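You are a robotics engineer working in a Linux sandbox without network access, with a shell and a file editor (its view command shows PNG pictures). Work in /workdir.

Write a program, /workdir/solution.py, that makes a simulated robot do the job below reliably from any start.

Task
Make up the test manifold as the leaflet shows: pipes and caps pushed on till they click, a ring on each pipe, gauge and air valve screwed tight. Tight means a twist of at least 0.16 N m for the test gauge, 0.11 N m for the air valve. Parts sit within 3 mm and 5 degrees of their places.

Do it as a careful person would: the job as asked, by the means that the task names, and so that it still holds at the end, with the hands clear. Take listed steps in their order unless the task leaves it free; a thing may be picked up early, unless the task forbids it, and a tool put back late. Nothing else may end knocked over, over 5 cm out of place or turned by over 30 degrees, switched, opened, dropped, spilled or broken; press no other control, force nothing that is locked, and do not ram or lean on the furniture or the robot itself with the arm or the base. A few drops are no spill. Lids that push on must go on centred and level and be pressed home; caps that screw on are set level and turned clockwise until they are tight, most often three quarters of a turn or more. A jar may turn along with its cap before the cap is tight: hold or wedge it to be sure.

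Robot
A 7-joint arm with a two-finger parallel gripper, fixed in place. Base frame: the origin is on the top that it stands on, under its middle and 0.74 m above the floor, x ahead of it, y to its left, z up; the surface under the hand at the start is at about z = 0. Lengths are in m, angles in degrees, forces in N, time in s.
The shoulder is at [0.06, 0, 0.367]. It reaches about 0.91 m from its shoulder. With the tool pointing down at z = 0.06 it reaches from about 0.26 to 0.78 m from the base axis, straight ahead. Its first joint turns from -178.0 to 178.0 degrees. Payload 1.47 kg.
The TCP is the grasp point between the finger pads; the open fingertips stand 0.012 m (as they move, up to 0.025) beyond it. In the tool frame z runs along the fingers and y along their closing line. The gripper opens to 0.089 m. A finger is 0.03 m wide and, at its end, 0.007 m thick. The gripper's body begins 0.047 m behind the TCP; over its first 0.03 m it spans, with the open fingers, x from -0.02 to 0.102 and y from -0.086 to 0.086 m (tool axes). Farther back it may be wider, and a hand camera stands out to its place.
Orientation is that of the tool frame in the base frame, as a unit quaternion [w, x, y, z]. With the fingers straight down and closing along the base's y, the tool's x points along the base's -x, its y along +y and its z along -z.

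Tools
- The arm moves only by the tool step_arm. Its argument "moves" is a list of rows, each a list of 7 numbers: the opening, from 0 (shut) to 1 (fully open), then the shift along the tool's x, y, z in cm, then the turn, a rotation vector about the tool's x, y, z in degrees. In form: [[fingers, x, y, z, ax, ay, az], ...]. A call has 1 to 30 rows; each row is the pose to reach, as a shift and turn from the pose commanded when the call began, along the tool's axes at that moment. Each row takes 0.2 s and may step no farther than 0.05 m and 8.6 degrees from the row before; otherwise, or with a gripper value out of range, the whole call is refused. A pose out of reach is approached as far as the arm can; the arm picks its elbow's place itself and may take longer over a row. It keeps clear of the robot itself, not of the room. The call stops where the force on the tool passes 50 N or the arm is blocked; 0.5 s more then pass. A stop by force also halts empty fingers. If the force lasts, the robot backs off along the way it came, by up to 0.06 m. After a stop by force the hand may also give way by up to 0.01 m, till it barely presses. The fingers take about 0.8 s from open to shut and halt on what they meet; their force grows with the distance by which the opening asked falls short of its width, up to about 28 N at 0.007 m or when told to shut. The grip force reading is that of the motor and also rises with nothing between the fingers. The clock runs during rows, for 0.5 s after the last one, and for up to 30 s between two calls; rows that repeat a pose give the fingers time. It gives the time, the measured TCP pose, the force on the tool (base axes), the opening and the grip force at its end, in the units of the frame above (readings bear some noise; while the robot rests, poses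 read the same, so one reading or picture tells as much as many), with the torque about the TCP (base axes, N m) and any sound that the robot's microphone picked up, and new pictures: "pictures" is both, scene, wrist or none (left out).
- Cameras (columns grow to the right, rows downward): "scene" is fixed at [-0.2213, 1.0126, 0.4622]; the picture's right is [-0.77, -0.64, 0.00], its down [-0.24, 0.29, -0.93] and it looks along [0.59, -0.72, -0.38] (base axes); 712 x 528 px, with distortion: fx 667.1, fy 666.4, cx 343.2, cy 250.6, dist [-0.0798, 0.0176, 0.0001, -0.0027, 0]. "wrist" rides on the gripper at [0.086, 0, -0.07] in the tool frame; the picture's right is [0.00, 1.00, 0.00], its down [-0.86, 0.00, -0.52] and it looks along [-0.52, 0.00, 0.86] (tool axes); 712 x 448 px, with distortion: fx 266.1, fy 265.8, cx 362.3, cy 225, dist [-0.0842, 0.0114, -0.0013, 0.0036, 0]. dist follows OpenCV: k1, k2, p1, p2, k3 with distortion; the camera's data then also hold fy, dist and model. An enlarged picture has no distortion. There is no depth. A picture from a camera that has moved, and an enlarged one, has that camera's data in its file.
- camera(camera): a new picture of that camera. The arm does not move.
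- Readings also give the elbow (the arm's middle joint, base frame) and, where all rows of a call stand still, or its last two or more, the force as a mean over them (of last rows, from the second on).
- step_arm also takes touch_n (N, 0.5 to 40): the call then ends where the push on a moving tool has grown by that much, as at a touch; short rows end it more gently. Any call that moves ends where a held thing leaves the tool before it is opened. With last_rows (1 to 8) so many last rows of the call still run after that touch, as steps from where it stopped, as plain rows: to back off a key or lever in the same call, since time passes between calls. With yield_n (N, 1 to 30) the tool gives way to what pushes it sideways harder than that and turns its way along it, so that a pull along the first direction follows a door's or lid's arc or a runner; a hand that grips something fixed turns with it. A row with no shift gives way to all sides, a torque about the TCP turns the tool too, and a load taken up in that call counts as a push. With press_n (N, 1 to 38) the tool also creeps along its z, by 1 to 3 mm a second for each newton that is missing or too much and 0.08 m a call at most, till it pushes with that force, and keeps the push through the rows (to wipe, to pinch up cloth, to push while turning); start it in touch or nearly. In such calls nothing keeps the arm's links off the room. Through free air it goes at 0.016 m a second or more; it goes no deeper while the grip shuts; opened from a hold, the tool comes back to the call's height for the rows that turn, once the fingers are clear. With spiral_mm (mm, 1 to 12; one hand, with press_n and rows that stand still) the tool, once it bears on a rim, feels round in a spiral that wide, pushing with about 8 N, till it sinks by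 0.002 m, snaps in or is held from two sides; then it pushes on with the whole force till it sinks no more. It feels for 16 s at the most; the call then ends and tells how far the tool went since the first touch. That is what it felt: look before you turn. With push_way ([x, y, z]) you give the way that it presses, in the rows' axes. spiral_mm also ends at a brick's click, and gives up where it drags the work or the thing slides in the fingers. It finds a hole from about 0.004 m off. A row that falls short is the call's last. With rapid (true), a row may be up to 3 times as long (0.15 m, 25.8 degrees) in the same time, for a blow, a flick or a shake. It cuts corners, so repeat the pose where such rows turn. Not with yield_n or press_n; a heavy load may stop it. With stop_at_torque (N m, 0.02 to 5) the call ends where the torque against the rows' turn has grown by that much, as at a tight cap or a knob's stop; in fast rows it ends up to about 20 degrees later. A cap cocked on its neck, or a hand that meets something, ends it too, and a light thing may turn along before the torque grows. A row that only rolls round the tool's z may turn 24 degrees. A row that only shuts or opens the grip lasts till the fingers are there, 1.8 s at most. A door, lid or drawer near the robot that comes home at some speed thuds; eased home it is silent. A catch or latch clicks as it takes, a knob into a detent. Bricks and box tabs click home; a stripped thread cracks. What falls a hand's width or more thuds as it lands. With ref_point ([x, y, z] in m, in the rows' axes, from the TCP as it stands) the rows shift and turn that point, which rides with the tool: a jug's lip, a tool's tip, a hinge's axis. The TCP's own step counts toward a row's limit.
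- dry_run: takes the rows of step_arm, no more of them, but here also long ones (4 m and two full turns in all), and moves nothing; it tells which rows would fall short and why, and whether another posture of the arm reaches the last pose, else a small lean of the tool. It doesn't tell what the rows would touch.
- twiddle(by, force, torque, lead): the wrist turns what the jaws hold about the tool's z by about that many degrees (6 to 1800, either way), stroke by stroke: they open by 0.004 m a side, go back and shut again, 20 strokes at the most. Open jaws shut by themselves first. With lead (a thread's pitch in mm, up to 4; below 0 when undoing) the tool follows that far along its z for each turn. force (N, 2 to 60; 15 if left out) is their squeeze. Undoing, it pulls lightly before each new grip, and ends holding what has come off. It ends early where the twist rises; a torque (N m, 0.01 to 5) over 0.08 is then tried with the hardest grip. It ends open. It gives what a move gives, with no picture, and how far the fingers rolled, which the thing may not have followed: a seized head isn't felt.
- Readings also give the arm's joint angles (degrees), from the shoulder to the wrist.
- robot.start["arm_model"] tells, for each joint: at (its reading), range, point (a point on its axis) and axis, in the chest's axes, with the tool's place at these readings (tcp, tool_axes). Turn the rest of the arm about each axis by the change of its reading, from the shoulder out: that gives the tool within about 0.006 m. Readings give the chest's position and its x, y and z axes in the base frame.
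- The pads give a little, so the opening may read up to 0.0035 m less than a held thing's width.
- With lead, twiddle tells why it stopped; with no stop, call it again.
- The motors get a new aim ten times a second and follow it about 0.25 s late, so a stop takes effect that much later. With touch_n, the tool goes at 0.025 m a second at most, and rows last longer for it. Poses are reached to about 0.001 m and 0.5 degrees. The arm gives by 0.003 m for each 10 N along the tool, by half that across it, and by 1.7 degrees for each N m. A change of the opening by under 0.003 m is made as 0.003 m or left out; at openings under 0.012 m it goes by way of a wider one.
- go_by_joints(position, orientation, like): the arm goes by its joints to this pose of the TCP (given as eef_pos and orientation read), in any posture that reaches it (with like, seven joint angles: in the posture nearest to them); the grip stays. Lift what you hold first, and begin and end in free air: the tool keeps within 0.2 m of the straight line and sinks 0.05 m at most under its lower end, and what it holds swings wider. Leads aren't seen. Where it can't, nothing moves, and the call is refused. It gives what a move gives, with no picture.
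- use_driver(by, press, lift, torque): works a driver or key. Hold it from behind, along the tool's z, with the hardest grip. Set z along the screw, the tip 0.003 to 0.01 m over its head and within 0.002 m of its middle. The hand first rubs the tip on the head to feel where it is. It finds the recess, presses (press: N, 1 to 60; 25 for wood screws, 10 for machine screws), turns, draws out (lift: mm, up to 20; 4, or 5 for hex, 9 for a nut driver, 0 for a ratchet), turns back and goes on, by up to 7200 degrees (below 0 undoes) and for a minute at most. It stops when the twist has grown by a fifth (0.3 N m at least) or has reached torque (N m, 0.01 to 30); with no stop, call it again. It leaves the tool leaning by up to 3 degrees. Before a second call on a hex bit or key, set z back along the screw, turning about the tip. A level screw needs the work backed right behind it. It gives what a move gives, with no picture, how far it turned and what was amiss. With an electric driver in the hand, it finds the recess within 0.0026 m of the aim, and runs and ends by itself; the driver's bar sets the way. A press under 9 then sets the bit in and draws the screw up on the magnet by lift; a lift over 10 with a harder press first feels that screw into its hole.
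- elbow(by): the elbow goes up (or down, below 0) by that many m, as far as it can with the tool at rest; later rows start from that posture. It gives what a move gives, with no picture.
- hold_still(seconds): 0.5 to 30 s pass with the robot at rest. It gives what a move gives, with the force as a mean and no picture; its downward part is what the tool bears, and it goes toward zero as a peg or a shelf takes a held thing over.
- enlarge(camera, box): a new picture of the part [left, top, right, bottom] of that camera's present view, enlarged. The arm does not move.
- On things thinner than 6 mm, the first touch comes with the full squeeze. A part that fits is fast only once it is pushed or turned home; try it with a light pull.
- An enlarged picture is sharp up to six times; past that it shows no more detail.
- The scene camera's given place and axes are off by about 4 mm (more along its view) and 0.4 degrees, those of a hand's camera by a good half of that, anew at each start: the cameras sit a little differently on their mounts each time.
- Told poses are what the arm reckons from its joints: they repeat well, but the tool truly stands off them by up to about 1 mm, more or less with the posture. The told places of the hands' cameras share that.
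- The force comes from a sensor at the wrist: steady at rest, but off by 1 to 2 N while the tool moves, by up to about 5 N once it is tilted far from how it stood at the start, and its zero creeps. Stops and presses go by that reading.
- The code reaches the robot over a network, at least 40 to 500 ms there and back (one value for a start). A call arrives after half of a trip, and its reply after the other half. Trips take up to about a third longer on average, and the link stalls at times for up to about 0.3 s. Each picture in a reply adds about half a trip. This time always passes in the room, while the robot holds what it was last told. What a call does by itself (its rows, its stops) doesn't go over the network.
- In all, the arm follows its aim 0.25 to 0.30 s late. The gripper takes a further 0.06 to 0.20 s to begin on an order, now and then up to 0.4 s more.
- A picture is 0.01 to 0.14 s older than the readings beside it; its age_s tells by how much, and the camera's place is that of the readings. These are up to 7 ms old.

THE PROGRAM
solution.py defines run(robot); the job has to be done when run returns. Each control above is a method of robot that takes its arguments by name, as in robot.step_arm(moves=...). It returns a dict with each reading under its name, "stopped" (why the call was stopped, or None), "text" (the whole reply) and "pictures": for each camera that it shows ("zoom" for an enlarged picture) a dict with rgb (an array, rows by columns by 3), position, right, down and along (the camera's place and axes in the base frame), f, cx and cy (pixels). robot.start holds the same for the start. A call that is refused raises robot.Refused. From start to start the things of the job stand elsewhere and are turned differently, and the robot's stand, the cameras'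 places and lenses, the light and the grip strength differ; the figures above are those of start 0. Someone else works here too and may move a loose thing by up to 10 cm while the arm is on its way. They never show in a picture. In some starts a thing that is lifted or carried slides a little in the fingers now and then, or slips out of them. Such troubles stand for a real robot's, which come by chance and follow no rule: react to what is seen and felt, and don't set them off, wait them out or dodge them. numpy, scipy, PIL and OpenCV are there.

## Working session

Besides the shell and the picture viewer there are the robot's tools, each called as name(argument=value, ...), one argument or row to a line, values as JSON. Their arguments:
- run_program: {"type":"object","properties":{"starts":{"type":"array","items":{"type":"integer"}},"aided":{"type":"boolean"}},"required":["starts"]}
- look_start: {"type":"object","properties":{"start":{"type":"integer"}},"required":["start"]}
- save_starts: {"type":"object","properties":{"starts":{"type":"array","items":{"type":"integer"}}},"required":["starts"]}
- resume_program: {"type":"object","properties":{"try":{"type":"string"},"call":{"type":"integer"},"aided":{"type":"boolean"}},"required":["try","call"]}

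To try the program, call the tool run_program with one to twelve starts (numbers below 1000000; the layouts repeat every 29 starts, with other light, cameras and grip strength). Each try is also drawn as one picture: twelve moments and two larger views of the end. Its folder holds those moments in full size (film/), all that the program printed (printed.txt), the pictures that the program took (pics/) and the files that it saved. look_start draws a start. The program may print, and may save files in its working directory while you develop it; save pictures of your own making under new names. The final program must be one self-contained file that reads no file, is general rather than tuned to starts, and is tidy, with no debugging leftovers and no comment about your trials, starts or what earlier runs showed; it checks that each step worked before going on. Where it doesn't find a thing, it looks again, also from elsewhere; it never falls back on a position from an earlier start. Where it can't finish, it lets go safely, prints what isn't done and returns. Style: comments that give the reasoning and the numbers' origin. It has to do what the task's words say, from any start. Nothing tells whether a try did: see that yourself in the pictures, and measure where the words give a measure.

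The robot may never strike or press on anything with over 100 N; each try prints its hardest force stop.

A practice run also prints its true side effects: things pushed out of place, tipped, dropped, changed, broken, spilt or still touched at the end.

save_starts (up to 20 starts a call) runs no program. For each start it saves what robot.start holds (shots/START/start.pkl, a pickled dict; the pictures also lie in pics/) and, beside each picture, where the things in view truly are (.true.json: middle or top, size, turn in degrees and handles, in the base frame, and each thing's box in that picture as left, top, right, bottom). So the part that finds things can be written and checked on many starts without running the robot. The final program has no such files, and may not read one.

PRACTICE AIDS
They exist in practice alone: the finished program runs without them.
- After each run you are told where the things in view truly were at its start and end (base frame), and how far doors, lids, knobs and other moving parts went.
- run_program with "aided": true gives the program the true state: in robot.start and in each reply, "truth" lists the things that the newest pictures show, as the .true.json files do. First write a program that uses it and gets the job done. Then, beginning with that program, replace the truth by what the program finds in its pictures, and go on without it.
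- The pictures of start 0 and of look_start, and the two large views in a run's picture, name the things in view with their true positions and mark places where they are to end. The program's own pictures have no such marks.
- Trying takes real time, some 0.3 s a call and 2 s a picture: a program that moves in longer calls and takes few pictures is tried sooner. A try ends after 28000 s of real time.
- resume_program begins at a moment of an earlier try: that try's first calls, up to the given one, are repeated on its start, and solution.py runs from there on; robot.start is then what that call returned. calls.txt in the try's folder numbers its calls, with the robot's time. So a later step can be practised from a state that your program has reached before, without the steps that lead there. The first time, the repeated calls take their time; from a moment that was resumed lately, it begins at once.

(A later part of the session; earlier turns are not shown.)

```bash
cd /workdir && cat src/80_scout.py src/60_bench.py
```

```text
# ---------------------------------------------------------------- looking round

class Scout:
    """Takes the hand camera to places, and keeps what is known of the bench up to date."""

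    def __init__(self, robot):
        self.bench = Bench()
        self.arm = Arm(robot, self.obstacles)
        self.eye = Eye(robot, self.arm)
        self.explored = False
        self.sweeps = 0

    def obstacles(self):
        """What has not been looked at counts as taken: the bench up to the leaflet's
        height, and the room beyond its ends, where other work stands, up to 0.4 m."""
        solids = self.bench.solids()
        if not self.explored:
            solids.append(block((-1500, 1500), (-1500, 1500), (0, 275)))
        for board in self.bench.all(MANIFOLD):
            solids += placed(board.pose, [block(xs, (-1500, 1500), (0, 400)) for xs in ((-1500, -700), (700, 1500))])
        return solids

    def look(self, point, radius, distance, slant=10, azimuth=None, unhidden=False):
        """A picture of the surroundings of a point, from as near to the given direction as
        the arm can get. With `unhidden`, nothing but what stands at the point may be in the way."""
        inward = heading(self.arm.kin.shoulder - point)      # the wrist is at ease facing the column
        wanted = leaning(inward if azimuth is None else azimuth, slant)[:, 2]
        others = [solid for solid in self.bench.solids() if flat_distance(solid.pose[:3, 3], point) > 0.03]
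        ways = itertools.product(inward + np.arange(-180, 180, 30), (-35, -20, -5, 10, 25, 35, 45, 55))
        for way in sorted(ways, key=lambda w: angle_between(wanted, leaning(*w)[:, 2]) + abs(w[0] - inward) / 12):
            pose = self.eye.stance(point, *way, distance)
            if unhidden and crossings(others, point + circle(12 * MM, 0, 8), (pose @ self.eye.mount)[:3, 3]).any():
                continue
            found = self.arm.posture_for([pose])
            if found and self.arm.clearance(found[0][None])[0] > 0.025:
                self.arm.travel(pose, found[0])
                return self.eye.shoot(point + circle(radius, 0, 12))
        if unhidden:
            return self.look(point, radius, distance, slant, azimuth)
        raise Setback("a place cannot be looked at")

    def find_board(self):
        """Wide looks from high up, first where the arm is, then farther round."""
        foot = self.arm.kin.shoulder * (1, 1, 0)
        here = heading(self.arm.pose[:3, 3] - foot)
        for azimuth in here + np.array([0, 45, -45, 90, -90, 135, -135]):
            with contextlib.suppress(Setback):
                self.bench.update([self.look(foot + 0.5 * bearing(azimuth), 0.5, 0.56)], [[MANIFOLD]])
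            if self.bench.all(MANIFOLD):
                return
        raise Setback("the manifold is not in sight")

    def circle_round(self, point, radius, distance, slant):
        """Pictures of a place from the board's four sides, as far as the arm gets there."""
        pictures, along = [], heading(self.bench.board[:3, 0])
        for side in range(0, 360, 90):
            with contextlib.suppress(Setback):
                pictures.append(self.look(point, radius, distance, slant, along + side))
        return pictures

    def survey(self):
        """Pictures of all the bench within reach. Later sweeps are closer and from other sides."""
        sweep, self.sweeps = self.sweeps, self.sweeps + 1
        xs, ys, radius = (((-0.33, 0, 0.33), (-0.16, 0.16), 0.24) if not sweep else
                          (np.linspace(-0.44, 0.44, 5), (-0.24, 0, 0.24), 0.18))
        points = np.vstack([grid(xs[::(-1) ** row], [y], [0]) for row, y in enumerate(ys)])
        pictures = []
        for point in apply(self.bench.board, points):
            azimuth = heading(self.arm.kin.shoulder - point) + 120 * sweep
            with contextlib.suppress(Setback):
                pictures.append(self.look(point, radius, 2 * radius, 25 if sweep else 5, azimuth))
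        if not pictures:
            raise Setback("the bench cannot be looked at")
        return pictures

    def explore(self):
        """Finds everything, and calibrates the camera's mount on the manifold seen from all sides."""
        self.arm.nudge(max(0, 0.36 - self.arm.pose[2, 3]) * Z)
        self.find_board()
        pictures = self.survey()
        bare = apply(self.bench.board, grid(np.linspace(-0.4, 0.4, 21), np.linspace(-0.2, 0.16, 10), [MM]))
        self.eye.wood = np.median(np.vstack([
            sample(picture.tones, picture.project(bare)[None])[0][picture.shows(bare, self.bench.solids())]
            for picture in pictures]), axis=0)
        self.calibrate(pictures)
        self.bench.update(pictures, TIERS[1:3])
        self.explored = True
        self.calibrate(pictures + self.circle_round(apply(self.bench.board, 0.08 * Z), 0.12, 0.27, 35))
        self.bench.loose = self.bench.all(MANIFOLD)
        self.bench.update(pictures, TIERS[1:])

    def calibrate(self, pictures):
        _, better = settle(self.bench.manifold, pictures, STAND)
        self.bench.replace(self.bench.manifold, refine(better, pictures, STAND, reach=4 * MM, calibrate=True))

    def look_round(self, point, shape):
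        """Looks for a part round a place, as far as someone may have moved it or it may have rolled."""
        self.bench.update(self.circle_round(point * (1, 1, 0), 0.13, 0.31, 22), TIERS[2:], shape)

    def refind_board(self):
        if self.bench.all(MANIFOLD):
            self.bench.update([self.look(self.bench.board[:3, 3], 0.25, 0.45)], [[MANIFOLD]])
        if not self.bench.all(MANIFOLD):
            self.find_board()

    def revisit(self, shape):
        """The known loose parts of this shape, one after the other, each freshly measured."""
        tried = []
        while fresh := [part for part in self.bench.all(shape)
                        if all(flat_distance(centre_of(part), place) > 25 * MM for place in tried)]:
            place = centre_of(fresh[0])
            tried.append(place)
            try:
                picture = self.look(place, 0.08, 0.25, 20, unhidden=True)
            except Setback:
                continue
            self.bench.update([picture], SMALL_THINGS)
            there = [part for part in self.bench.all(shape) if flat_distance(centre_of(part), place) <= 25 * MM]
            yield from there
            if not there and self.bench.lacks(shape):
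                self.look_round(place, shape)

    def locate(self, shape):
        """Loose parts of this shape. When the known ones are used up, the whole bench is searched."""
        yield from self.revisit(shape)
        if self.sweeps < 5:
            self.bench.update(self.survey(), TIERS[1:], shape)
            yield from self.revisit(shape)

    def close_up(self, thing):
        """The sharpest picture of a thing from where the hand is."""
        margin = thing.shape.radius + 8 * MM
        return self.eye.shoot(centre_of(thing) + margin * np.vstack([np.eye(3), -np.eye(3)]))

    def confirm(self, thing):
        """A last look at a thing, from right above it, before the fingers go down."""
        pictures, solids = [self.close_up(thing)], self.bench.solids(thing)
        _, rough = settle(thing, pictures, solids)
        # A fit can lodge on the wrong side of a thin wall, so it is also tried from all round.
        mark, better = best_graded([refine(moved(rough, shift(by)), pictures, solids, reach=MM)
                                    for by in flat_shifts(1.5 * MM, 3)], pictures, solids)
        # The hand's shadow spoils the colours, and there is only bare bench to tell it from.
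        if mark < 0.8 * LIKELY:
            raise Setback(f"the {thing.shape.name} is not where it was")
        return better

    def check_board(self, *in_front):
        """The board lies loose, so it is measured again after each push on it."""
        board = self.bench.manifold
        pictures = [self.eye.shoot(apply(board.pose, MANIFOLD.spots[:100]))]
        mark, better = settle(board, pictures, self.bench.solids(board) + solids_of(in_front))
        if mark > LIKELY:
            self.bench.replace(board, better)

    def sight_in(self, step, held):
        """Measures a held part and the mouth under it in one picture, so that the camera's
        errors cancel. Gives the part's pose and the mouth's middle."""
        part = Thing(step.shape, self.arm.pose @ held)
        seat = self.bench.board @ at(*step.place)
        host = (Thing(PORT, seat) if step.mouth == PORT_TOP else Thing(BARB, seat) if step.mouth == BARB_TOP
                else Thing(RED_PIPE, seat @ at(z=SHOULDER)))
        mouth, rim = apply(seat, step.mouth * MM * Z), circle(10 * MM, 0, 12)
        picture = self.eye.shoot(np.vstack([mouth + 2 * rim - 20 * MM * Z, apply(part.pose, 2 * rim + 25 * MM * Z)]))
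        # A picture tells nothing along its view. Heights are twice as sure as places
        # (four times in variance), so a shift across the view is shared out like that.
        axes = axes_from(self.arm.pose[:3, 1], (mouth - picture.pose[:3, 3]) * (1, 1, 4))
        part = in_fingers(part, picture, axes)
        if outline_match(part, [picture], []) < 0.5:
            raise Setback(f"the {step.shape.name} has shifted in the fingers")
        solids = solids_of([part])
        if picture.shows(mouth + rim, solids).mean() < 0.7:
            return part.pose, mouth
        seen = refine(host, [picture], solids, play(0, (3, 3, 0)), axes=axes)
        if outline_match(seen, [picture], solids) < 0.4:
            raise Setback("the manifold is not where it was")
        return part.pose, apply(seen.pose @ inverse(host.pose), mouth)

    def inspect(self, step):
        """Looks at a step's place from one side, and from others if it seems empty. Gives
        the part that stands there, in the board's frame, or None."""
        home = Thing(step.shape, at(*step.place, step.home))
        heights = grid([0], [0], np.arange(step.mouth - step.home)) * MM
        middle = apply(self.bench.board, centre_of(home) + heights.mean(0))
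        for side in (0, 100, -100):
            azimuth = heading(self.arm.kin.shoulder - middle) + side
            pictures = [self.look(middle, 0.07, 0.22, 45, azimuth, unhidden=True)]
            self.check_board()
            solids = self.bench.solids(step)
            seated = spun(moved(home, self.bench.board), range(0, max(step.shape.fold, 1), 12))
            raised = [search([thing], pictures, solids, heights)[0] for thing in seated]
            mark, part = best_graded([refine(thing, pictures, solids, play((0, 0, 10), (0.1, 0.1, 5)))
                                      for thing in seated + raised], pictures, solids)
            if mark > LIKELY:
                self.bench.fitted[step] = moved(part, inverse(self.bench.board))
                return self.bench.fitted[step]
        del self.bench.fitted[step]
        return None


# ---------------------------------------------------------------- what is where

# Large things are found first, since they hide small ones and have pieces that look like them.
SMALL_THINGS = [[PIPE_SET], [GAUGE, TAPE, SPOOL, RED_PIPE, BLUE_PIPE], [CAP, VALVE], [RING]]
TIERS = [[MANIFOLD], [LEAFLET], *SMALL_THINGS, [GAUGE_BLOCK]]
LIKELY = 0.36       # six tenths of both colour and outline
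SURE = 0.55         # a grade that knots and shadows do not get


class Bench:
    """What is known of the things on the bench."""

    def __init__(self):
        self.loose = []         # things in the base frame, the manifold among them
        self.fitted = {}        # for each step, its part in the board's frame

    def all(self, *shapes):
        return [thing for thing in self.loose if thing.shape in shapes]

    @property
    def manifold(self):
        if not self.all(MANIFOLD):
            raise Setback("the manifold is not in sight")
        return self.all(MANIFOLD)[0]

    @property
    def board(self):
        return self.manifold.pose

    def things(self, but=None):
        fitted = [moved(part, board.pose) for board in self.all(MANIFOLD)
                  for step, part in self.fitted.items() if step is not but]
        return [thing for thing in self.loose if thing is not but] + fitted

    def solids(self, but=None):
        return STAND + solids_of(self.things(but))

    def replace(self, old, new):
        self.loose = [thing for thing in (*self.loose, new) if thing and thing is not old]

    def in_reach(self, points):
        """The kit is laid out round the board; farther off come the floor and the next bench."""
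        if not self.all(MANIFOLD):
            return np.ones(len(points), bool)
        return (np.abs(apply(inverse(self.board), points)[:, :2]) < (0.6, 0.42)).all(1)

    def coloured(self, *colours):
        """The solids of all known pieces in these colours, and the robot's stand."""
        return STAND + [solid for shape, pose in self.things() for piece in shape.pieces
                        if piece.colour in colours for solid in placed(pose, [piece.solid])]

    def candidates(self, shape, pictures, fallen):
        """Resting things that would account for patches of the shape's colour, with their grades."""
        solids, found, sure = self.solids(), [], []
        for picture in pictures:
            pixels = picture.patches(shape, self.coloured(*range(PLAIN)))
            pixels = pixels[self.in_reach(picture.on_level(pixels, 0))]
            for pixel, below in zip(pixels, picture.on_level(pixels, 0)):
                if crossings(solids_of(sure), below[None], picture.pose[:3, 3], 2 * MM).any():
                    continue
                for thing in (block_guesses(picture, pixel, pixels) if shape is GAUGE_BLOCK
                              else guesses(shape, picture, pixel, solids, fallen)):
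                    if views := views_of(thing, pictures, solids):
                        found.append(settle(thing, views, solids))
                sure = [thing for mark, thing in found if mark > SURE]
                if sure and shape not in KIT:
                    return found
        if fallen and not sure:
            found += self.propped(shape, pictures)
        return found

    def propped(self, shape, pictures):
        """The like for a part that leans on something or lies on top of it. It is tried
        wherever along a patch's ray most pictures show its colour."""
        solids, alike = self.solids(), self.coloured(shape.colour)
        patches = [(picture, picture.patches(shape, alike)) for picture in pictures]
        places = np.vstack([picture.on_level(pixels, z * MM) for picture, pixels in patches for z in range(4, 130, 4)])
        places = places[self.in_reach(places) & (distance_to(solids, places) > MM)]
        star = 0.35 * shape.width * np.vstack([np.eye(3), -np.eye(3)])
        votes = sum(picture.colour_at(places[:, None] + star, shape.colour).mean(1) * picture.shows(places, solids)
                    * picture.shows(picture.on_level(picture.project(places), 0), alike) for picture in pictures)
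        for _ in range(4):
            if votes.max(initial=0) < 1.1:
                return
            place = places[votes.argmax()]
            votes[np.linalg.norm(places - place, axis=1) < shape.radius] = 0
            views = [picture for picture in pictures if picture.shows(place[None], solids)[0]][:4]
            thing = tumble(shape, place, views, solids)
            # So free a pose always fits a little better than a resting one.
            mark = 0.9 * grade(thing, views, solids)
            yield mark, thing
            if mark > SURE:
                return

    def admit(self, candidates):
        """Takes in the believable candidates, the best first, where there is room for them."""
        for mark, thing in sorted(candidates, key=lambda pair: -pair[0]):
            overlap = distance_to(self.solids(), apply(thing.pose, thing.shape.spots[:200])) < -MM / 2
            twin = any(np.linalg.norm(centre_of(other) - centre_of(thing)) < 12 * MM
                       for other in self.all(thing.shape))
            if mark > LIKELY and overlap.mean() < 0.1 and not twin and self.lacks(thing.shape):
                self.loose += ([Thing(pipe, thing.pose @ at(*place)) for place, pipe in PEGS]
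                               if thing.shape is PIPE_SET else [thing])

    def lacks(self, shape):
        if shape is PIPE_SET:
            return not any(thing.shape in PIPES for thing in self.things())
        return sum(thing.shape is shape for thing in self.things()) < KIT.get(shape, 1)

    def update(self, pictures, tiers=TIERS, fallen=None):
        """Corrects or forgets the things that the pictures should show, and adds missing ones.
        Parts of the `fallen` shape may lie any way."""
        for shapes in tiers if pictures else []:
            for thing in self.all(*shapes):
                solids = self.solids(thing)
                views = views_of(thing, pictures, solids)
                if views:
                    mark, better = measure(thing, views, solids)
                    self.replace(thing, better if mark > LIKELY else None)
            self.admit([pair for shape in shapes if self.lacks(shape)
                        for pair in self.candidates(shape, pictures, shape is fallen)])
        self.place_peg_block()

    def place_peg_block(self):
        """The peg block is of the bench's wood too; it lies under the pipes, which stand on
        the corners of a 50 x 60 mm rectangle."""
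        feet = [pipe.pose[:3, 3] * (1, 1, 0) for pipe in self.all(*PIPES)]
        for a, b, c in itertools.permutations(feet, 3):
            if np.allclose([flat_distance(*pair) / MM for pair in ((a, b), (b, c), (a, c))], (50, 60, 78), atol=4):
                self.loose = [thing for thing in self.loose if thing.shape is not PEG_BLOCK]
                self.loose.append(Thing(PEG_BLOCK, shift((a + c) / 2) @ turn(Z, heading(b - a))))
```

```bash
cd /workdir && cat src/70_plan.py
```

```text
# ---------------------------------------------------------------- choosing grips

# One step of the leaflet. Heights are those of the part's foot in mm: where it meets its
# counterpart, where the fingers leave it, and where it ends.
Step = namedtuple("Step", "shape place mouth release home")

# A thread catches 8 mm inside its port. The pipe keeps the hand from taking a ring lower than 102.
STEPS = ([Step(GAUGE, GAUGE_PORT, PORT_TOP, 62, 58), Step(VALVE, VALVE_PORT, PORT_TOP, 62, 58)]
         + [Step(RED_PIPE if colour == RED else BLUE_PIPE, place, BARB_TOP, SHOULDER, SHOULDER)
            for place, colour in BARBS]
         + [Step(RING, place, SHOULDER + 85, 102, SHOULDER) for place, _ in BARBS]
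         + [Step(CAP, place, SHOULDER + 85, 145, 145) for place, _ in BARBS])

# The gauge is tight 7 degrees short of three whole turns, and its dial is to face the front.
GAUGE_START = -7
FIRST_TURN = 10           # a thread that is only set in comes out at 3 N; turned this far, it holds 10
AWKWARD = 5.5             # a plan's cost; turning a lying valve upright takes 4 at the best
STAND_OFF = 25 * MM       # the gap at which a held part and its place are measured

# In the part's frame: the closing line, the width (mm), and points for the pads to cover.
# A hold that is not firm serves only to move the part to free bench.
Hold = namedtuple("Hold", "across width zone firm", defaults=[True])
# The tool's pose in the part's frame, and the part's width between the pads.
Grip = namedtuple("Grip", "tool width firm", defaults=[True])
# A tool pose at which a part is taken or left, and the straight way up from there.
Reach = namedtuple("Reach", "cost tool grip way", defaults=[Z])


def stretch(a, b):
    return np.linspace(a, b, 7) * MM


def round_holds(width, low, high):
    return [Hold(bearing(angle), width, stretch(low * Z, high * Z)) for angle in range(0, 180, 15)]


HOLDS = {
    GAUGE: [Hold(Y, 24, apply(at(z=56, axis=Y), circle(10 * MM, 0, 8)))]
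    + [Hold(turn(Y, angle)[:3, 0], 52, stretch((0, -10, 52), (0, 10, 52))) for angle in range(-45, 46, 15)],
    VALVE: [Hold(bearing(angle), 18 if angle % 60 else 20.7, stretch(14 * Z, 25 * Z)) for angle in range(0, 180, 30)]
    + [Hold(turn(bearing(angle + 90), askew)[:3, :3] @ bearing(angle), 23, stretch(14 * Z, 25 * Z), False)
       for angle in (0, 60, 120) for askew in (-20, 20)]
    + [Hold(Z, 49, circle(3 * MM, 24.5 * MM, 8), False)],
    RED_PIPE: round_holds(16, 55, 83), BLUE_PIPE: round_holds(16, 55, 83),
    RING: round_holds(20.4, 0, 8.4), CAP: round_holds(24.5, 8, 23)}


def opening_for(width):
    """6 mm a side is three times what the hand may be off."""
    return width + 12 * MM


def grips(thing):
    """The ways to take a thing, with their costs. Each covers as much of a hold as it can
    with the tips 2 mm above what the thing rests on, and leaves a thread bare."""
    shape, pose = thing
    floor = apply(pose, shape.corners)[:, 2].min() + 2 * MM
    offsets = grid(range(-14, 15), [0], range(0, 25)) * MM
    thread = circle(5 * MM, 11 * MM, 8)
    for hold, side, pitch in itertools.product(HOLDS[shape], (1, -1), range(-60, 61, 15)):
        across, width = pose[:3, :3] @ hold.across * side, hold.width * MM
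        if abs(across[2]) > 0.55:
            continue
        axes = axes_from(across, across * across[2] - Z) @ turn(Y, pitch)[:3, :3]
        tips = apply(pose, hold.zone.mean(0)) + offsets @ axes.T

        def depth(points):
            x, _, z = np.moveaxis((apply(pose, points) - tips[:, None]) @ axes, 2, 0)
            return np.minimum(PAD_HALF_WIDTH - np.abs(x), -z)

        cover = ramp(depth(hold.zone), 0, 5 * MM).mean(1) - 2 * np.linalg.norm(offsets, axis=1)
        cover[tips[:, 2] - np.abs(axes[2, :2]) @ (PAD_HALF_WIDTH, opening_for(width) / 2 + 7 * MM) < floor] = 0
        usual = np.argmax(cover * (shape not in THREADED or depth(thread).max(1) <= 0))
        # In a tight spot the pads may cover the thread, or hold with one of their edges.
        for best in {usual} | {np.argmax(cover * band) for band in (1, offsets[:, 0] > 9 * MM, offsets[:, 0] < -9 * MM)}:
            tool = inverse(pose) @ pose_of(axes, tips[best] - axes[:, 2] * fingertip(width))
            if cover[best] > 0.25:
                cost = 2 * (1 - cover[best]) + (pitch / 55) ** 2 + 3 * abs(across[2])
                yield cost + (2 * (best != usual) if hold.firm else 4), Grip(tool, width, hold.firm)


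def lifted(pose, height, way=Z):
    return shift(height * way) @ pose


def travel_of(step):
    return (step.mouth - step.release) * MM


def rise_of(shape):
    """A lift that takes a part, or the fingertips, well over a neighbour of its kind."""
    return 0.11 if shape in PIPES else 0.07


class Planner:
    """Finds poses that the hand can come down on in a straight line."""

    def __init__(self, arm, bench):
        self.arm, self.bench = arm, bench
        self.failed = []        # tool poses at which a pickup or a fitting did not work

    def workable(self, reaches, solids, rise):
        """The reaches with room for the hand and a posture for the arm, the cheapest first.
        Each test adds to the cost, and is made only when a reach's turn has come."""

        def room(reach):
            way_down = np.array([lifted(reach.tool, rise * part, reach.way) for part in (0, 0.25, 0.5, 1)])
            gap, height = np.min([np.min(hand_clearance(solids, poses, opening), axis=1) for poses, opening in (
                (way_down, opening_for(reach.grip.width)), (way_down[:1], reach.grip.width))], axis=0)
            failures = sum(np.abs((reach.tool - tool) * (1, 1, 1, 40)).max() < 0.4 for tool in self.failed)
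            return 2 * ramp(gap, 12 * MM, MM) ** 2 + failures if min(gap, height) > MM else np.inf

        def ease(reach):
            found = self.arm.posture_for([lifted(reach.tool, height, reach.way) for height in (rise, -5 * MM)])
            return max(0, found[1] - 1) if found else np.inf        # an easy posture costs under 1

        queue = sorted((reach.cost, index, (room, ease)) for index, reach in enumerate(reaches))
        while queue and queue[0][0] < np.inf:
            cost, index, tests = heapq.heappop(queue)
            if tests:
                heapq.heappush(queue, (cost + tests[0](reaches[index]), index, tests[1:]))
            else:
                yield reaches[index]._replace(cost=cost)

    def pickups(self, part):
        things = [part]
        if part.shape in (*PIPES, RING):       # alike at both ends
            things += spun(part, [180], part.pose[:3, 1])
            things = [thing for thing in things if thing.pose[2, 2] > -0.5]
        reaches = [Reach(cost, thing.pose @ grip.tool, grip) for thing in things for cost, grip in grips(thing)]
        if part.shape not in PIPES:
            # Along leaning fingers, a part comes out from under the edge of the robot's stand.
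            reaches += [Reach(cost + 1, tool, grip, -tool[:3, 2]) for cost, tool, grip, _ in reaches if tool[2, 2] > -0.9]
        return self.workable(reaches, self.bench.solids(part), rise_of(part.shape))

    def fitting(self, step, grip, any_way=False):
        """The best reach at which to fit a part so held; None if there is none."""
        lean = angle_between(grip.tool[:3, 2], -Z)
        if lean > 77 or not grip.firm:
            return None
        seat = self.bench.board @ at(*step.place, step.release)
        yaws = [GAUGE_START] if step.shape is GAUGE and not any_way else range(0, 360, 15)
        # The fingers close round a ring's or cap's own pipe, so that one is no obstacle.
        solids = [solid for solid in self.bench.solids()
                  if flat_distance(solid.pose[:3, 3], seat[:3, 3]) > 5 * MM or solid.pose[2, 3] < BARB_TOP * MM]
        if step.shape in THREADED:
            solids += placed(turn(Z, FIRST_TURN, seat[:3, 3]), solids)
        # The camera should see the mouth past the part, and a gauge's stem past its dial.
        lens = apply(grip.tool, LENS)
        hidden = crossings(step.shape.solids, circle(8 * MM, -STAND_OFF, 8), lens).any(0).mean()
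        if step.shape is GAUGE:
            hidden += 4 * crossings(GAUGE.solids[2:], circle(6 * MM, 6 * MM, 8), lens).any(0).mean()
        cost = (lean / 55) ** 2 + 3 * abs(grip.tool[2, 1]) + hidden
        reaches = [Reach(cost, seat @ turn(Z, yaw) @ grip.tool, grip) for yaw in yaws]
        return next(self.workable(reaches, solids, travel_of(step) + STAND_OFF), None)

    def direct(self, part, step, any_way=False):
        """The best pickup that also lets the part be fitted, with the cost of both; or None."""
        best, first = None, np.inf
        for pickup in self.pickups(part):
            if best and pickup.cost > min(best.cost - 0.2, first + 1):
                break
            fitting = self.fitting(step, pickup.grip, any_way)
            if fitting and not (best and best.cost < pickup.cost + fitting.cost):
                best, first = pickup._replace(cost=pickup.cost + fitting.cost), min(first, pickup.cost)
        return best

    def lay_downs(self, shape, grip, but=None):
        """The reaches at which to lay a part so held on free bench."""
        solids = self.bench.solids(but)
        spots = apply(self.bench.board, grid(np.arange(-0.4, 0.41, 0.02), np.arange(-0.22, 0.15, 0.02), [0]))
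        room = distance_to(solids, spots + np.array([[10], [70]])[..., None] * MM * Z, 0.09).min(0)
        # The hand can lean every way at about 0.45 m from the arm's column.
        costs = 20 * (0.09 - room) + 4 * np.abs(np.linalg.norm((spots - self.arm.kin.shoulder)[:, :2], axis=1) - 0.45)
        reaches = []
        for _ in range(3):
            best = costs.argmin()
            for rest, roll, yaw in itertools.product(shape.rests, range(0, 360, shape.fold or 15), range(0, 360, 30)):
                pose = turn(Z, yaw) @ rest @ turn(Z, roll) @ shift(-shape.middle)
                height = -apply(pose, shape.corners)[:, 2].min()
                tool = shift(spots[best] + height * Z) @ pose @ grip.tool
                steady = height < 15 * MM or shape in PIPES
                if steady and abs(tool[2, 1]) < 0.13 and tool[2, 2] < -0.45 and room[best] > shape.radius:
                    reaches.append(Reach(costs[best], tool, grip))
            costs[np.linalg.norm(spots - spots[best], axis=1) < 0.12] = np.inf
        return self.workable(reaches, solids, rise_of(shape))

    def plan(self, part, step):
        """A pickup and, where no grip serves well for the fitting too, a way to lay the part
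        down so that one does. A gauge that faces another way is the last resort."""
        direct = self.direct(part, step)
        if direct and direct.cost < AWKWARD:
            return direct, None
        for pickup in itertools.islice(self.pickups(part), 20):
            for lay_down in itertools.islice(self.lay_downs(part.shape, pickup.grip, part), 24):
                self.bench.replace(part, laid := Thing(part.shape, lay_down.tool @ inverse(pickup.grip.tool)))
                serves = self.direct(laid, step)
                self.bench.replace(laid, part)
                if serves and serves.cost < AWKWARD - 1:
                    return pickup, lay_down
        return direct or self.direct(part, step, any_way=True), None
```

```bash
cd /workdir && cat src/55_fit.py
```

```text
# ---------------------------------------------------------------- fitting shapes to pictures

def play(turns, shifts):
    """How far a pose may be off: degrees about, and mm along, three axes."""
    return np.r_[np.radians(np.broadcast_to(turns, 3)), np.broadcast_to(shifts, 3) * MM] + 1e-6


AT_REST = play((0, 0, 20), (10, 10, 0))
ANY_WAY = play(10, 5)


def nearest_edges(picture, pose, sketch, reach):
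    """Looks across each sketched edge for a real one, within about `reach`. Gives the
    directions looked in, the offsets found (px), their contrasts and the reach in px."""
    points = apply(pose, sketch.edges)
    pixels = picture.project(points)
    across = unit(picture.project(apply(pose, sketch.edges + MM * sketch.ways)) - pixels)[:, ::-1] * (1, -1)
    width = np.maximum(1.5, reach * picture.f / np.linalg.norm(points - picture.pose[:3, 3], axis=1))
    ticks = np.linspace(-2.5, 2.5, 16)
    profiles = sample(picture.tones, pixels[:, None] + (width[:, None] * ticks)[..., None] * across[:, None])
    ticks = (ticks[1:] + ticks[:-1]) / 2
    power = (np.diff(profiles, axis=1) ** 2).sum(2)
    # Shading and grain run through the whole profile; an edge stands out from them.
    power = np.maximum(power - np.percentile(power, 30, axis=1)[:, None], 1e-9) * np.exp(-ticks ** 2 / 2)
    return across, width * (power @ ticks) / power.sum(1), np.sqrt(power.sum(1)), width


def refine(thing, pictures, solids, freedom=AT_REST, reach=2 * MM, axes=np.eye(3), calibrate=False):
    """Moves a thing till its edges lie on those in the pictures, by least squares with a
    shrinking reach. `freedom` counts along `axes`. May correct the camera's mount too."""
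    shape, pose = thing
    eye = pictures[0].eye
    # The mount is off by some 0.25 degrees and 2.5 mm (data sheet).
    stiffness = np.r_[freedom, play(0.25, 2.5) if calibrate else play(0, 0)] ** -2.0
    gone = np.zeros(12)
    if calibrate:
        gone[6:] = np.r_[Rotation.from_matrix(eye.error[:3, :3]).as_rotvec(), eye.error[:3, 3]]
    for index, part in enumerate(np.geomspace(1, 0.15 * MM / reach, 15)):
        if index % 5 == 0:
            sketches = [picture.sketch(Thing(shape, pose), solids) for picture in pictures]
        frame = pose_of(axes, apply(pose, shape.heart))
        normal, pull = np.diag(stiffness), -stiffness * gone
        for picture, sketch in zip(pictures, sketches):
            if len(sketch.edges) < 5:
                continue
            across, offsets, contrast, width = nearest_edges(picture, pose, sketch, reach * part)
            seen = apply(inverse(picture.pose) @ pose, sketch.edges)
            slope = picture.f / seen[:, 2:] * np.c_[across, -(across * seen[:, :2]).sum(1) / seen[:, 2]]
            own_slope = slope @ picture.pose[:3, :3].T @ axes
            rates = np.c_[np.cross(apply(inverse(frame) @ pose, sketch.edges), own_slope), own_slope,
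                          -np.cross(seen, slope), -slope]
            # Neighbouring samples err alike, so each counts as unsure by the whole reach.
            weights = ramp(contrast, 0.02, 0.15) / (width ** 2 + 2 * offsets ** 2)
            normal += rates.T @ (rates * weights[:, None])
            pull += rates.T @ (offsets * weights)
        step = np.linalg.solve(normal, pull)
        gone += step
        pose = frame @ motion(step[:6]) @ inverse(frame) @ pose
        if calibrate:
            eye.error = motion(gone[6:])
    if not shape.fold:      # a round thing's spin cannot be seen, so it stays as it was
        pose = pose_of(axes_from(thing.pose[:3, 1], pose[:3, 2]), pose[:3, 3])
    return Thing(shape, pose)


def colour_match(thing, pictures, solids, shifts=np.zeros((1, 3))):
    """For each shift of a thing, how far it has its colours while its plain faces and its
    surroundings lack them (1 at best). Small pieces count for more than their share."""
    shape, pose = thing
    total, shown, weight = np.zeros(len(shifts)), 0, 1e-9

    def fit(picture, points, colours):
        if not len(points):
            return 0
        some = slice(None, None, len(points) // 100 + 1)
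        return picture.colour_at(apply(pose, points[some]) + shifts[:, None],
                                 np.broadcast_to(colours, len(points))[some]).mean(1)

    shares = np.bincount(shape.spot_labels[:, 1], minlength=SHINY)[:PLAIN] / len(shape.spots)
    for picture in pictures:
        sketch = picture.sketch(thing, solids)
        counts = np.bincount(sketch.colours, minlength=SHINY)
        weights = np.sqrt(counts[:PLAIN])
        for colour in np.flatnonzero(weights):
            total += weights[colour] * fit(picture, sketch.spots[sketch.colours == colour], colour)
        on_plain = fit(picture, sketch.spots[sketch.colours == PLAIN], shape.colour)
        total -= weights.sum() * (fit(picture, sketch.beside, sketch.not_colours)
                                  + on_plain * counts[PLAIN] / max(counts.sum(), 1))
        # A colour that is out of sight counts against the pose, with half of its usual weight.
        weight += np.maximum(weights, np.sqrt(shares * counts.sum()) / 2).sum()
        shown += counts.sum()
    # A free view shows a twelfth of the spots at the least; less than that proves little.
    return total / weight * min(1, 12 * shown / len(shape.spots))


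def outline_match(thing, pictures, solids):
    """The share of a thing's outline that lies on edges in the pictures."""
    hits = []
    for picture in pictures:
        sketch = picture.sketch(thing, solids)
        if sketch.outline.any():
            _, offsets, contrast, width = nearest_edges(picture, thing.pose, sketch, 0.7 * MM)
            hits += list((ramp(contrast, 0.03, 0.12) * ramp(np.abs(offsets) / width, 1.2, 0.6))[sketch.outline])
    return sum(hits) / max(len(hits), 15)


def grade(thing, pictures, solids):
    """How well the pictures bear a thing out, from 0 to 1: it takes both colour and outline."""
    colour = max(colour_match(thing, pictures, solids)[0], 0) / thing.shape.likeness
    return colour * outline_match(thing, pictures, solids)


def search(things, pictures, solids, shifts):
    """The best match among these things at all these shifts, and its score."""
    scores = np.array([colour_match(thing, pictures, solids, shifts) for thing in things])
    which, where = np.unravel_index(scores.argmax(), scores.shape)
    return moved(things[which], shift(shifts[where])), scores.max()


def moved(thing, by):
    return Thing(thing.shape, by @ thing.pose)


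def spun(thing, angles, axis=Z):
    return [moved(thing, turn(axis, angle, centre_of(thing))) for angle in angles]


def flat_shifts(span, count):
    ticks = np.linspace(-span, span, count)
    return grid(ticks, ticks, [0])


def best_graded(things, pictures, solids):
    return max(((grade(thing, pictures, solids), thing) for thing in things), key=lambda pair: pair[0])


def settle(thing, pictures, solids):
    """From a rough pose of a resting thing to an exact one, with its grade."""
    step = thing.shape.spacing
    upright_and_round = not thing.shape.fold and abs(thing.pose[2, 2]) > 0.99
    things = spun(thing, [0] if upright_and_round else range(-9, 10, 3))
    found, _ = search(things, pictures, solids, flat_shifts(3 * step, 13))
    return best_graded([refine(start, pictures, solids, reach=step) for start in (thing, found)], pictures, solids)


def guesses(shape, picture, pixel, solids, fallen=False):
    """For each way that a shape may rest, on the bench or on a plank, its best pose at a
    patch of its colour. The plank under standing pipes need not be known."""
    for rest, level in itertools.product([*shape.rests, *shape.falls * fallen], (0, PLANK * MM)):
        thing = Thing(shape, rest @ shift(-shape.heart))
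        place, = picture.on_level(pixel[None], level - apply(thing.pose, shape.corners)[:, 2].min())
        on_plank = fallen and distance_to(solids, place * (1, 1, 0) + level / 2 * Z) < 0
        on_pegs = shape in (PIPE_SET, *PIPES) and rest is UPRIGHT
        if (on_plank or on_pegs) if level else shape is not PIPE_SET:
            headings = range(0, max(shape.fold, 1) if abs(rest[2, 2]) > 0.99 else 360, 15)
            thing, score = search([moved(thing, shift(place) @ turn(Z, angle)) for angle in headings], [picture],
                                  solids, flat_shifts(0.55 * shape.radius, 21 if shape.radius > 0.07 else 11))
            if score > 0.3:
                yield thing


def tumble(shape, place, pictures, solids):
    """The best pose near a place for a part that may lie any way, from ever finer trials."""
    thing = Thing(shape, shift(place - shape.heart))
    twists = Rotation.random(600 if shape is GAUGE else 150, random_state=0).as_rotvec()
    for scale, count in ((1, len(twists)), (0.3, 80), (0.12, 50), (0.05, 30)):
        heart = shift(apply(thing.pose, shape.heart))
        ticks = np.linspace(-0.6, 0.6, 7) * shape.radius * scale ** 0.7
        trials = [moved(thing, heart @ motion(np.r_[twist * scale, 0, 0, 0]) @ inverse(heart))
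                  for twist in twists[:count]]
        thing, _ = search([thing, *trials], pictures, solids, grid(ticks, ticks, ticks))
    return refine(thing, pictures, solids, ANY_WAY)


def measure(thing, pictures, solids):
    """A known thing's present pose, with its grade. Gauge and valve may have turned any way."""
    shape, pose = thing
    starts = [thing]
    if shape in THREADED:
        starts += guesses(shape, pictures[0], pictures[0].project(apply(pose, shape.heart)), solids)
    return max((settle(start, pictures, solids) for start in starts), key=lambda pair: pair[0])


def in_fingers(part, picture, axes):
    """A held part as the picture shows it; `axes` have y across the pads and z along the view.
    Only its outline counts, since brass and black things are behind it."""

    def match(thing):
        return outline_match(thing, [picture], [])

    kept = max((refine(moved(part, shift(by * MM * axes[:, 0])), [picture], [], play(0, (3, 3, 0)), axes=axes)
                for by in (0, -2, 2)), key=match)
    if part.shape is GAUGE:
        # The dial may roll about its own axis, or swing about the closing line.
        heart, turned = apply(part.pose, GAUGE.heart), []
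        for axis, angle in itertools.product((part.pose[:3, 1], axes[:, 1]), range(-12, 13, 4)):
            turned.append(refine(moved(part, turn(axis, angle, heart)), [picture], [], play((0, 3, 0), 1),
                                 axes=axes_from(axis, Z)))
        return max(kept, *turned, key=lambda thing: match(thing) + 0.08 * (thing is kept))
    if part.shape is RING or np.abs((kept.pose - part.pose)[:3, 3] @ axes[:, 0]) < 2 * MM and match(kept) > 0.7:
        return kept
    # It looks off by more than a pickup errs, so it may have slid down (a ring would be gone).
    slid = [refine(moved(part, shift(-drop * MM * Z)), [picture], [], play(0, (0, 3, 3)), axes=axes_from(axes[:, 1], Z))
            for drop in (3, 6, 9, 12)]
    return max(kept, *slid, key=lambda thing: match(thing) - 0.03 * (thing is kept))


def block_guesses(picture, pixel, pixels):
    """The gauge block is of the bench's wood, so it is told by two holes 80 mm apart."""
    hole = picture.on_level(pixel[None], PLANK * MM)[0] * (1, 1, 0)
    for other in picture.on_level(pixels, PLANK * MM) * (1, 1, 0):
        if abs(flat_distance(hole, other) - 80 * MM) < 6 * MM:
            for side in (0, 180):
                thing = Thing(GAUGE_BLOCK, shift((hole + other) / 2) @ turn(Z, heading(other - hole) + side) @ at(-5))
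                if colour_match(thing, [picture], [])[0] > 0.4:
                    yield thing


def views_of(thing, pictures, solids):
    """The pictures that show a third of a thing, provided that one shows most of it."""
    spots = apply(thing.pose, thing.shape.spots[:60])
    shares = [picture.shows(spots, solids).mean() for picture in pictures]
    return [picture for picture, share in zip(pictures, shares) if share > 0.33 and max(shares) > 0.66]
```

```bash
cd /workdir && cat src/40_arm.py; cat dev/dbg.py dev/stress.py
```

```text
# ---------------------------------------------------------------- moving

class Arm:
    """Straight moves and collision-checked joint moves.

    Rows count from the commanded pose, which the arm meets only to 0.5 mm or so.
    That pose is kept here as `aim`, so that such errors do not add up.
    """

    def __init__(self, robot, obstacles):
        self.robot = robot
        self.obstacles = obstacles          # a function that gives the present solids
        self.kin = Kinematics(robot.start)
        self.load = None                    # balls round a held part, in the tool frame
        self.clicked = False
        self.note(robot.start)
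        self.aim = self.pose
        self.opening = min(self.width, FULL_OPENING)

    def note(self, reply):
        w, x, y, z = reply["orientation"]
        self.pose = pose_of(Rotation.from_quat([x, y, z, w]).as_matrix(), reply["eef_pos"])
        self.posture = np.radians(reply["joint angles"])
        self.width = reply["grip_width"]
        self.force = np.array(reply.get("mean force", reply["contact_force"]), float)
        self.torque = np.array(reply["wrist_torque"], float)
        self.stopped = reply["stopped"] or ("out of reach" if "out of reach" in reply["text"] else "")
        self.clicked |= any(sound in str(reply.get("heard")) for sound in ("snap", "click"))

    def check_load(self):
        """Jaws that have got to the opening asked, give or take 2 mm, are empty."""
        if self.load is not None and (self.width < self.opening + 2 * MM or "left the tool" in self.stopped):
            self.load = None
            raise Setback("the part slipped out of the fingers")

    def follow(self, poses, **options):
        """Run through the poses, a row each. Tells whether it got to the end."""
        for first in range(0, len(poses), 30):
            batch = poses[first:first + 30]
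            steps = inverse(self.aim) @ np.array(batch)
            turns = Rotation.from_matrix(steps[:, :3, :3]).as_rotvec(degrees=True)
            rows = np.c_[np.full(len(batch), self.opening / FULL_OPENING), steps[:, :3, 3] * 100, turns]
            try:
                self.note(self.robot.step_arm(moves=rows.tolist(), **options))
            except self.robot.Refused as refusal:
                raise Setback(f"a move was refused: {refusal}") from None
            # A stop moves the commanded pose; that shows at the latest when the arm is free again.
            astray = np.linalg.norm((self.pose - batch[-1])[:3, 3]) > 1.5 * MM and np.linalg.norm(self.force) < 3
            self.aim = self.pose if self.stopped or "press_n" in options or astray else batch[-1]
            self.check_load()
            if self.stopped:
                return False
        return True

    def line(self, goal, speed=0.1, settle=1, **options):
        """Go straight to the goal at `speed` m/s (a row takes 0.2 s), then rest for some rows."""
        way = goal[:3, 3] - self.aim[:3, 3]
        twist = Rotation.from_matrix(goal[:3, :3] @ self.aim[:3, :3].T).as_rotvec()
        count = int(max(np.linalg.norm(way) / (0.2 * speed), np.linalg.norm(twist) / np.radians(6))) + 1
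        poses = [pose_of(Rotation.from_rotvec(twist * part).as_matrix() @ self.aim[:3, :3],
                         self.aim[:3, 3] + way * part) for part in np.arange(1, count + 1) / count]
        return self.follow(poses + [goal] * settle, **options)

    def nudge(self, by, **options):
        return self.line(shift(by) @ self.aim, **options)

    def rest(self, rows=3):
        self.follow([self.aim] * rows)

    def jaws(self, opening):
        self.load, self.opening = None, min(opening, FULL_OPENING)
        self.rest(2)

    def squeeze(self, width):
        """Grips with full force, and tells whether a thing of about this width is held (the pads
        give by up to 3.5 mm). Jaws told to shut would flick a slipping part away."""
        self.jaws(width - 8 * MM)
        return abs(self.width - width) < 4.5 * MM

    # -- planning

    def clearance(self, postures, solids=None):
        """For each posture, the least gap of the links, the hand and its load to anything."""
        solids = self.obstacles() if solids is None else solids
        poses = self.kin.tool_poses(postures)
        gaps = [self.link_clearance(postures, solids),
                *hand_clearance(solids, poses, max(self.opening, self.width))]
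        if self.load is not None:
            centres = apply(poses, self.load[:, :3])
            gaps.append((np.minimum(distance_to(solids, centres), centres[..., 2]) - self.load[:, 3]).min(1))
        return np.min(gaps, axis=0)

    def link_clearance(self, postures, solids):
        """The links' gap to the solids, the bench and the hand camera. The upper arm
        (the first four balls) starts inside the column and is too high to meet anything."""
        centres, radius = self.kin.link_centres(postures), self.kin.ball_radius
        room = (np.minimum(distance_to(solids, centres), centres[..., 2]) - radius)[:, 4:].min(1)
        camera = apply(self.kin.tool_poses(postures), [CAMERA])
        own = (np.linalg.norm(centres - camera, axis=2) - radius)[:, :-3].min(1) - 0.025
        return np.minimum(room, own)

    def posture_for(self, poses, prefer=None):
        """The best posture at the first pose from which straight moves reach the
        others, with its cost; None if there is none."""
        seeds = np.vstack([self.posture, self.kin.seeds(poses[0])])
        solids = self.obstacles()
        first, cost = None, np.zeros(len(seeds))
        for pose in poses:
            postures, good = self.kin.solve(np.broadcast_to(pose, (len(seeds), 4, 4)), seeds)
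            good &= self.link_clearance(postures, solids) > 5 * MM
            first = postures if first is None else first
            spare = np.minimum(postures - self.kin.low, self.kin.high - postures).min(1)
            cost += 4 * np.maximum(0, 0.35 - spare) / len(poses)
            first, seeds, cost = first[good], postures[good], cost[good]
            if not len(seeds):
                return None
        # Best with the elbow up, the wrist not rolled over, and little way to go.
        cost += 0.3 * np.abs(first[:, 2]) + 0.25 * np.abs(first[:, 4]) + 1.5 * (np.abs(first[:, 4]) > 2)
        cost += 0.25 * np.abs(first - self.posture).max(1)
        if prefer is not None:
            cost += prefer(first)
        return first[np.argmin(cost)], float(cost.min())

    def raised(self, posture, height):
        """The posture after a lift by this much, or as near to that as the arm gets."""
        pose = self.kin.tool_poses(posture[None])[0]
        outward = (pose[:3, 3] - self.kin.shoulder) * (1, 1, 0)
        # The arm rises best 0.35 to 0.6 m from its column, so a high lift heads there.
        aside = unit(outward) * np.clip(np.linalg.norm(outward), 0.35, 0.6) - outward
        way = height * Z + aside * ramp(height, 0.04, 0.2)
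        for part in (0.25, 0.5, 0.75, 1):
            found, reached = self.kin.solve((shift(way * part) @ pose)[None], posture[None])
            if not reached[0]:
                break
            posture = found[0]
        return posture

    def stopovers(self, ends):
        """Postures worth passing through: above the two ends, then scattered between those."""
        above = [[self.raised(end, height) for end in ends] for height in (0.06, 0.12, 0.2, 0.3)]
        yield from itertools.chain(*above)
        scatter = np.random.default_rng(0)
        for spread in np.linspace(0.1, 0.8, 400):
            a, b = above[scatter.integers(len(above))]
            yield np.clip(a + scatter.random(7) * (b - a) + scatter.normal(0, spread, 7),
                          self.kin.low + 0.1, self.kin.high - 0.1)

    def route(self, goal):
        """Postures that lead to the goal by clear, straight runs of the joints. A tree of
        such runs grows from each end, until one stopover belongs to both."""
        solids, ends = self.obstacles(), np.array([self.posture, goal])
        end_gaps, end_places = self.clearance(ends, solids), self.kin.tool_poses(ends)[:, :3, 3]

        def clear(a, b):
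            """20 mm on the way, half of that near the ends, or less where an end is tighter."""
            postures = np.linspace(a, b, int(np.abs(b - a).max() / np.radians(2)) + 2)
            away = np.linalg.norm(self.kin.tool_poses(postures)[:, None, :3, 3] - end_places, axis=2)
            wanted = (np.minimum(end_gaps - 3 * MM, 10 * MM) + 0.15 * np.maximum(0, away - 0.06)).min(1)
            return (self.clearance(postures, solids) >= np.minimum(wanted, 20 * MM)).all()

        if clear(*ends):
            return [goal]
        trees = [[[end]] for end in ends]
        for stop in filter(lambda posture: clear(posture, posture), self.stopovers(ends)):
            joined = []
            for tree in trees:
                nearest = sorted(tree[1:], key=lambda path: np.linalg.norm(path[-1] - stop))[:3]
                path = next((path for path in tree[:1] + sorted(nearest, key=len) if clear(path[-1], stop)), None)
                if path:
                    tree.append(path + [stop])
                    joined.append(path)
            if len(joined) == 2:
                return joined[0][1:] + [stop] + joined[1][::-1]
        raise Setback("there is no clear way for the arm")

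    def run_joints(self, goal, splits=3):
        """One straight run of the joints. The robot takes a way of its own where the tool
        would sag or stray, so such a run, like a refused one, is made in halves."""
        start = self.posture
        if np.abs(goal - start).max() < 0.005:
            return
        poses = self.kin.tool_poses(np.linspace(start, goal, 12))
        places = poses[:, :3, 3]
        sag = min(places[0, 2], places[-1, 2]) - places[:, 2].min()
        stray = np.linalg.norm(places - np.linspace(places[0], places[-1], 12), axis=1).max()
        if (sag < 0.03 and stray < 0.12) or not splits:
            x, y, z, w = Rotation.from_matrix(poses[-1, :3, :3]).as_quat().tolist()
            try:
                self.note(self.robot.go_by_joints(position=places[-1].tolist(), orientation=[w, x, y, z],
                                                  like=np.degrees(goal).tolist()))
            except self.robot.Refused as refusal:
                if not splits:
                    raise Setback(f"a joint move was refused: {refusal}") from None
            else:
                self.aim = self.pose if self.stopped else poses[-1]
                self.check_load()
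                if self.stopped:
                    raise Setback(f"a joint move ended early: {self.stopped}")
                return
        self.run_joints((start + goal) / 2, splits - 1)
        self.run_joints(goal, splits - 1)

    def travel(self, pose, posture=None):
        """Go to a pose in free air, round whatever is in the way."""
        if posture is None:
            found = self.posture_for([pose])
            if found is None:
                raise Setback("a pose is out of reach")
            posture = found[0]
        for stop in self.route(posture):
            self.run_joints(stop)
        self.line(pose)




# ======== DEV ONLY
import pickle as _pk, time as _tm, traceback as _tb, builtins as _bi
np.set_printoptions(suppress=True, linewidth=200)
_T = []; _P = []; _S = dict(depth=0, n=0, t=0, job=None, truth=None, quiet=0); _OUT = []
def _log(*a): _T.append(f"{_S['n']:4d} {_S['t']:6.1f} " + ' ' * _S['depth'] + ' '.join(map(str, a)))
def print(*a): _OUT.append(f"@{_S['n']} " + ' '.join(map(str, a))); _log('PRINT', *a)
def _mm(v): return (np.asarray(v) * 1000).round(1)
def _d(x):
    if isinstance(x, Thing): return f"<{x.shape.name} {_mm(x.pose[:3,3])} tilt{angle_between(x.pose[:3,2],Z):.1f} yaw{heading(x.pose[:3,0]):.1f}>"
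    if isinstance(x, Step): return f"[{x.shape.name} {x.place}]"
    if isinstance(x, Shape): return x.name
    if isinstance(x, np.ndarray) and x.shape == (4, 4): return f"P{_mm(x[:3,3])}z{x[:3,2].round(2)}x{heading(x[:3,0]):.0f}"
    if isinstance(x, np.ndarray) and x.shape == (3,): return str(_mm(x))
    if isinstance(x, Grip): return f"G{x.width*1000:.0f}"
    if isinstance(x, tuple): return '(' + ' '.join(map(_d, x)) + ')'
    if isinstance(x, (float, np.floating)): return f"{x:.3f}"
    if isinstance(x, (int, bool, np.bool_)) or x is None: return str(x)
    return type(x).__name__
def _wrap(cls, name):
    f = getattr(cls, name)
    def g(self, *a, **k):
        _log('>', name, *map(_d, a)); _S['depth'] += 1; t = _tm.process_time(); q = name in ('update',); _S['quiet'] += q
        try: r = f(self, *a, **k)
        except Setback as e: _log('!', name, e); raise
        finally: _S['depth'] -= 1; _S['quiet'] -= q
        dt = _tm.process_time() - t
        if (r is not None and not isinstance(r, Picture)) or dt > 5: _log('<', name, _d(r), f'cpu{dt:.0f}')
        if name == 'update': _log('= loose', ' '.join(f"{t.shape.name[:4]}{(centre_of(t)[:2]*1000).round().astype(int)}" for t in self.loose))
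        return r
    setattr(cls, name, g)
for _c, _skip in ((Job, ('clicked', 'let_go', 'rise', 'come_over', 'feel_down', 'roll')), (Scout, ('obstacles', 'locate', 'revisit', 'close_up'))):
    for _n, _f in list(vars(_c).items()):
        if callable(_f) and not isinstance(_f, staticmethod) and not _n.startswith('_') and _n not in _skip: _wrap(_c, _n)
_wrap(Bench, 'update'); _wrap(Planner, 'plan')
_TN={'test gauge':GAUGE,'air valve':VALVE,'black crimp ring':RING,'push-fit cap':CAP,'red pipe stub':RED_PIPE,'blue pipe stub':BLUE_PIPE,'manifold board':MANIFOLD}
_si = Scout.sight_in
def _sight(self, step, held):
    r = _si(self, step, held); prior = Thing(step.shape, self.arm.pose @ held)
    for t in _S['truth'] or []:
        if _TN.get(t['name']) is step.shape and np.linalg.norm(centre_of(prior) - t['centre']) < .03:
            _log('INHAND', step.shape.name, 'true-prior', _mm(t['centre'] - centre_of(prior)), 'true-fit', _mm(t['centre'] - apply(r[0], step.shape.middle)), 'tilt', t['tilt'], 'fit %.0f' % angle_between(r[0][:3, 2], Z), 'pic', len(_P) - 1)
    return r
Scout.sight_in = _sight
_bg = best_graded
def best_graded(things, *a):
    r = _bg(things, *a)
    if not _S['quiet'] and _tb.extract_stack()[-2].name != 'settle': _log('grade', _d(r[1]), f'{r[0]:.2f}')
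    return r
_sh = Eye.shoot
def _shoot(self, pts):
    p = _sh(self, pts); j = _S['job']; b = j.bench
    _P.append(dict(n=_S['n'], told=p.told, f=p.f, centre=p.centre, error=self.error, wood=self.wood, tool=self.arm.pose, width=self.arm.width, posture=self.arm.posture,
                   png=cv2.imencode('.png', p.rgb)[1], loose=[(t.shape.name, t.pose) for t in b.loose], truth=_S['truth'],
                   fitted=[(STEPS.index(s), t.pose) for s, t in b.fitted.items()], grip=j.grip and tuple(j.grip)))
    return p
Eye.shoot = _shoot
_ji = Job.__init__
def _jinit(self, r): _ji(self, r); _S['job'] = self
Job.__init__ = _jinit
class _Robot:
    def __init__(s, r): s._r = r; s.start = r.start; s.Refused = r.Refused
    def __getattr__(s, name):
        f = getattr(s._r, name)
        def g(**k):
            try: r = f(**k)
            except s.Refused as e: _log('REFUSED', name, str(e)[:150]); raise
            _S['n'] += 1; _S['t'] = r.get('time') or _S['t']; _S['truth'] = r.get('truth')
            if name == 'enlarge': _log('. pic', len(_P), k['box'])
            else:
                o = {a: b for a, b in k.items() if a not in ('moves', 'position', 'orientation', 'like', 'push_way')}
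                m = f"{len(k['moves'])}r {np.round(k['moves'][-1],2)[[0,3,6]]}" if 'moves' in k else f"J{np.round(r['joint angles']).astype(int)}" + (' OTHERPOSTURE' if np.abs(np.array(r['joint angles']) - k['like']).max() > 15 else '')
                _log('.', m, o or '', _mm(r['eef_pos']), 'F', np.round(r.get('mean force', r['contact_force']), 1), 'Tz', r['wrist_torque'][2], 'w', _mm(r['grip_width']),
                     'STOP ' + r['stopped'].split('; the commanded')[0].replace('the force on the tool changed by as much as was asked','touch')[:110] if r['stopped'] else '', 'HEARD ' + str(r['heard']) if r.get('heard') else '',
                     'SHORT' if 'out of reach' in r['text'] else '')
            return r
        return g
_run = run
def run(robot):
    t0 = _tm.time()
    try: _run(_Robot(robot))
    except Exception: print(_tb.format_exc()[-900:])
    finally:
        open('trace.txt', 'w').write('\n'.join(_T)); _pk.dump(_P, open('log.pkl', 'wb'))
        _bi.print('\n'.join(_OUT)[-1500:]); _bi.print(f"calls {_S['n']} pics {len(_P)} robot {_S['t']:.0f}s cpu {_tm.process_time():.0f}s real {_tm.time()-t0:.0f}s")


# ======== DEV ONLY: deliberate mis-aim
_off = {}; _si2 = Scout.sight_in
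def _sight2(self, step, held):
    part, mouth = _si2(self, step, held)
    if step not in _off:
        rng = np.random.default_rng(int(abs(mouth[0]) * 1e6) + STEPS.index(step))
        k = 1.0 if step.shape in TIGHT else 0.8
        _off[step] = axes_from(self.arm.pose[:3, 1], Z) @ (rng.normal(0, k, 3) * (1.6, 0.6, 0)) * MM
    _log('OFFSET', _mm(_off[step]))
    return part, mouth + _off[step]
Scout.sight_in = _sight2
_rg = Job.regroup
def _rg2(self, step):
    if step in _off: _off[step] = np.zeros(3)
    return _rg(self, step)
Job.regroup = _rg2
```

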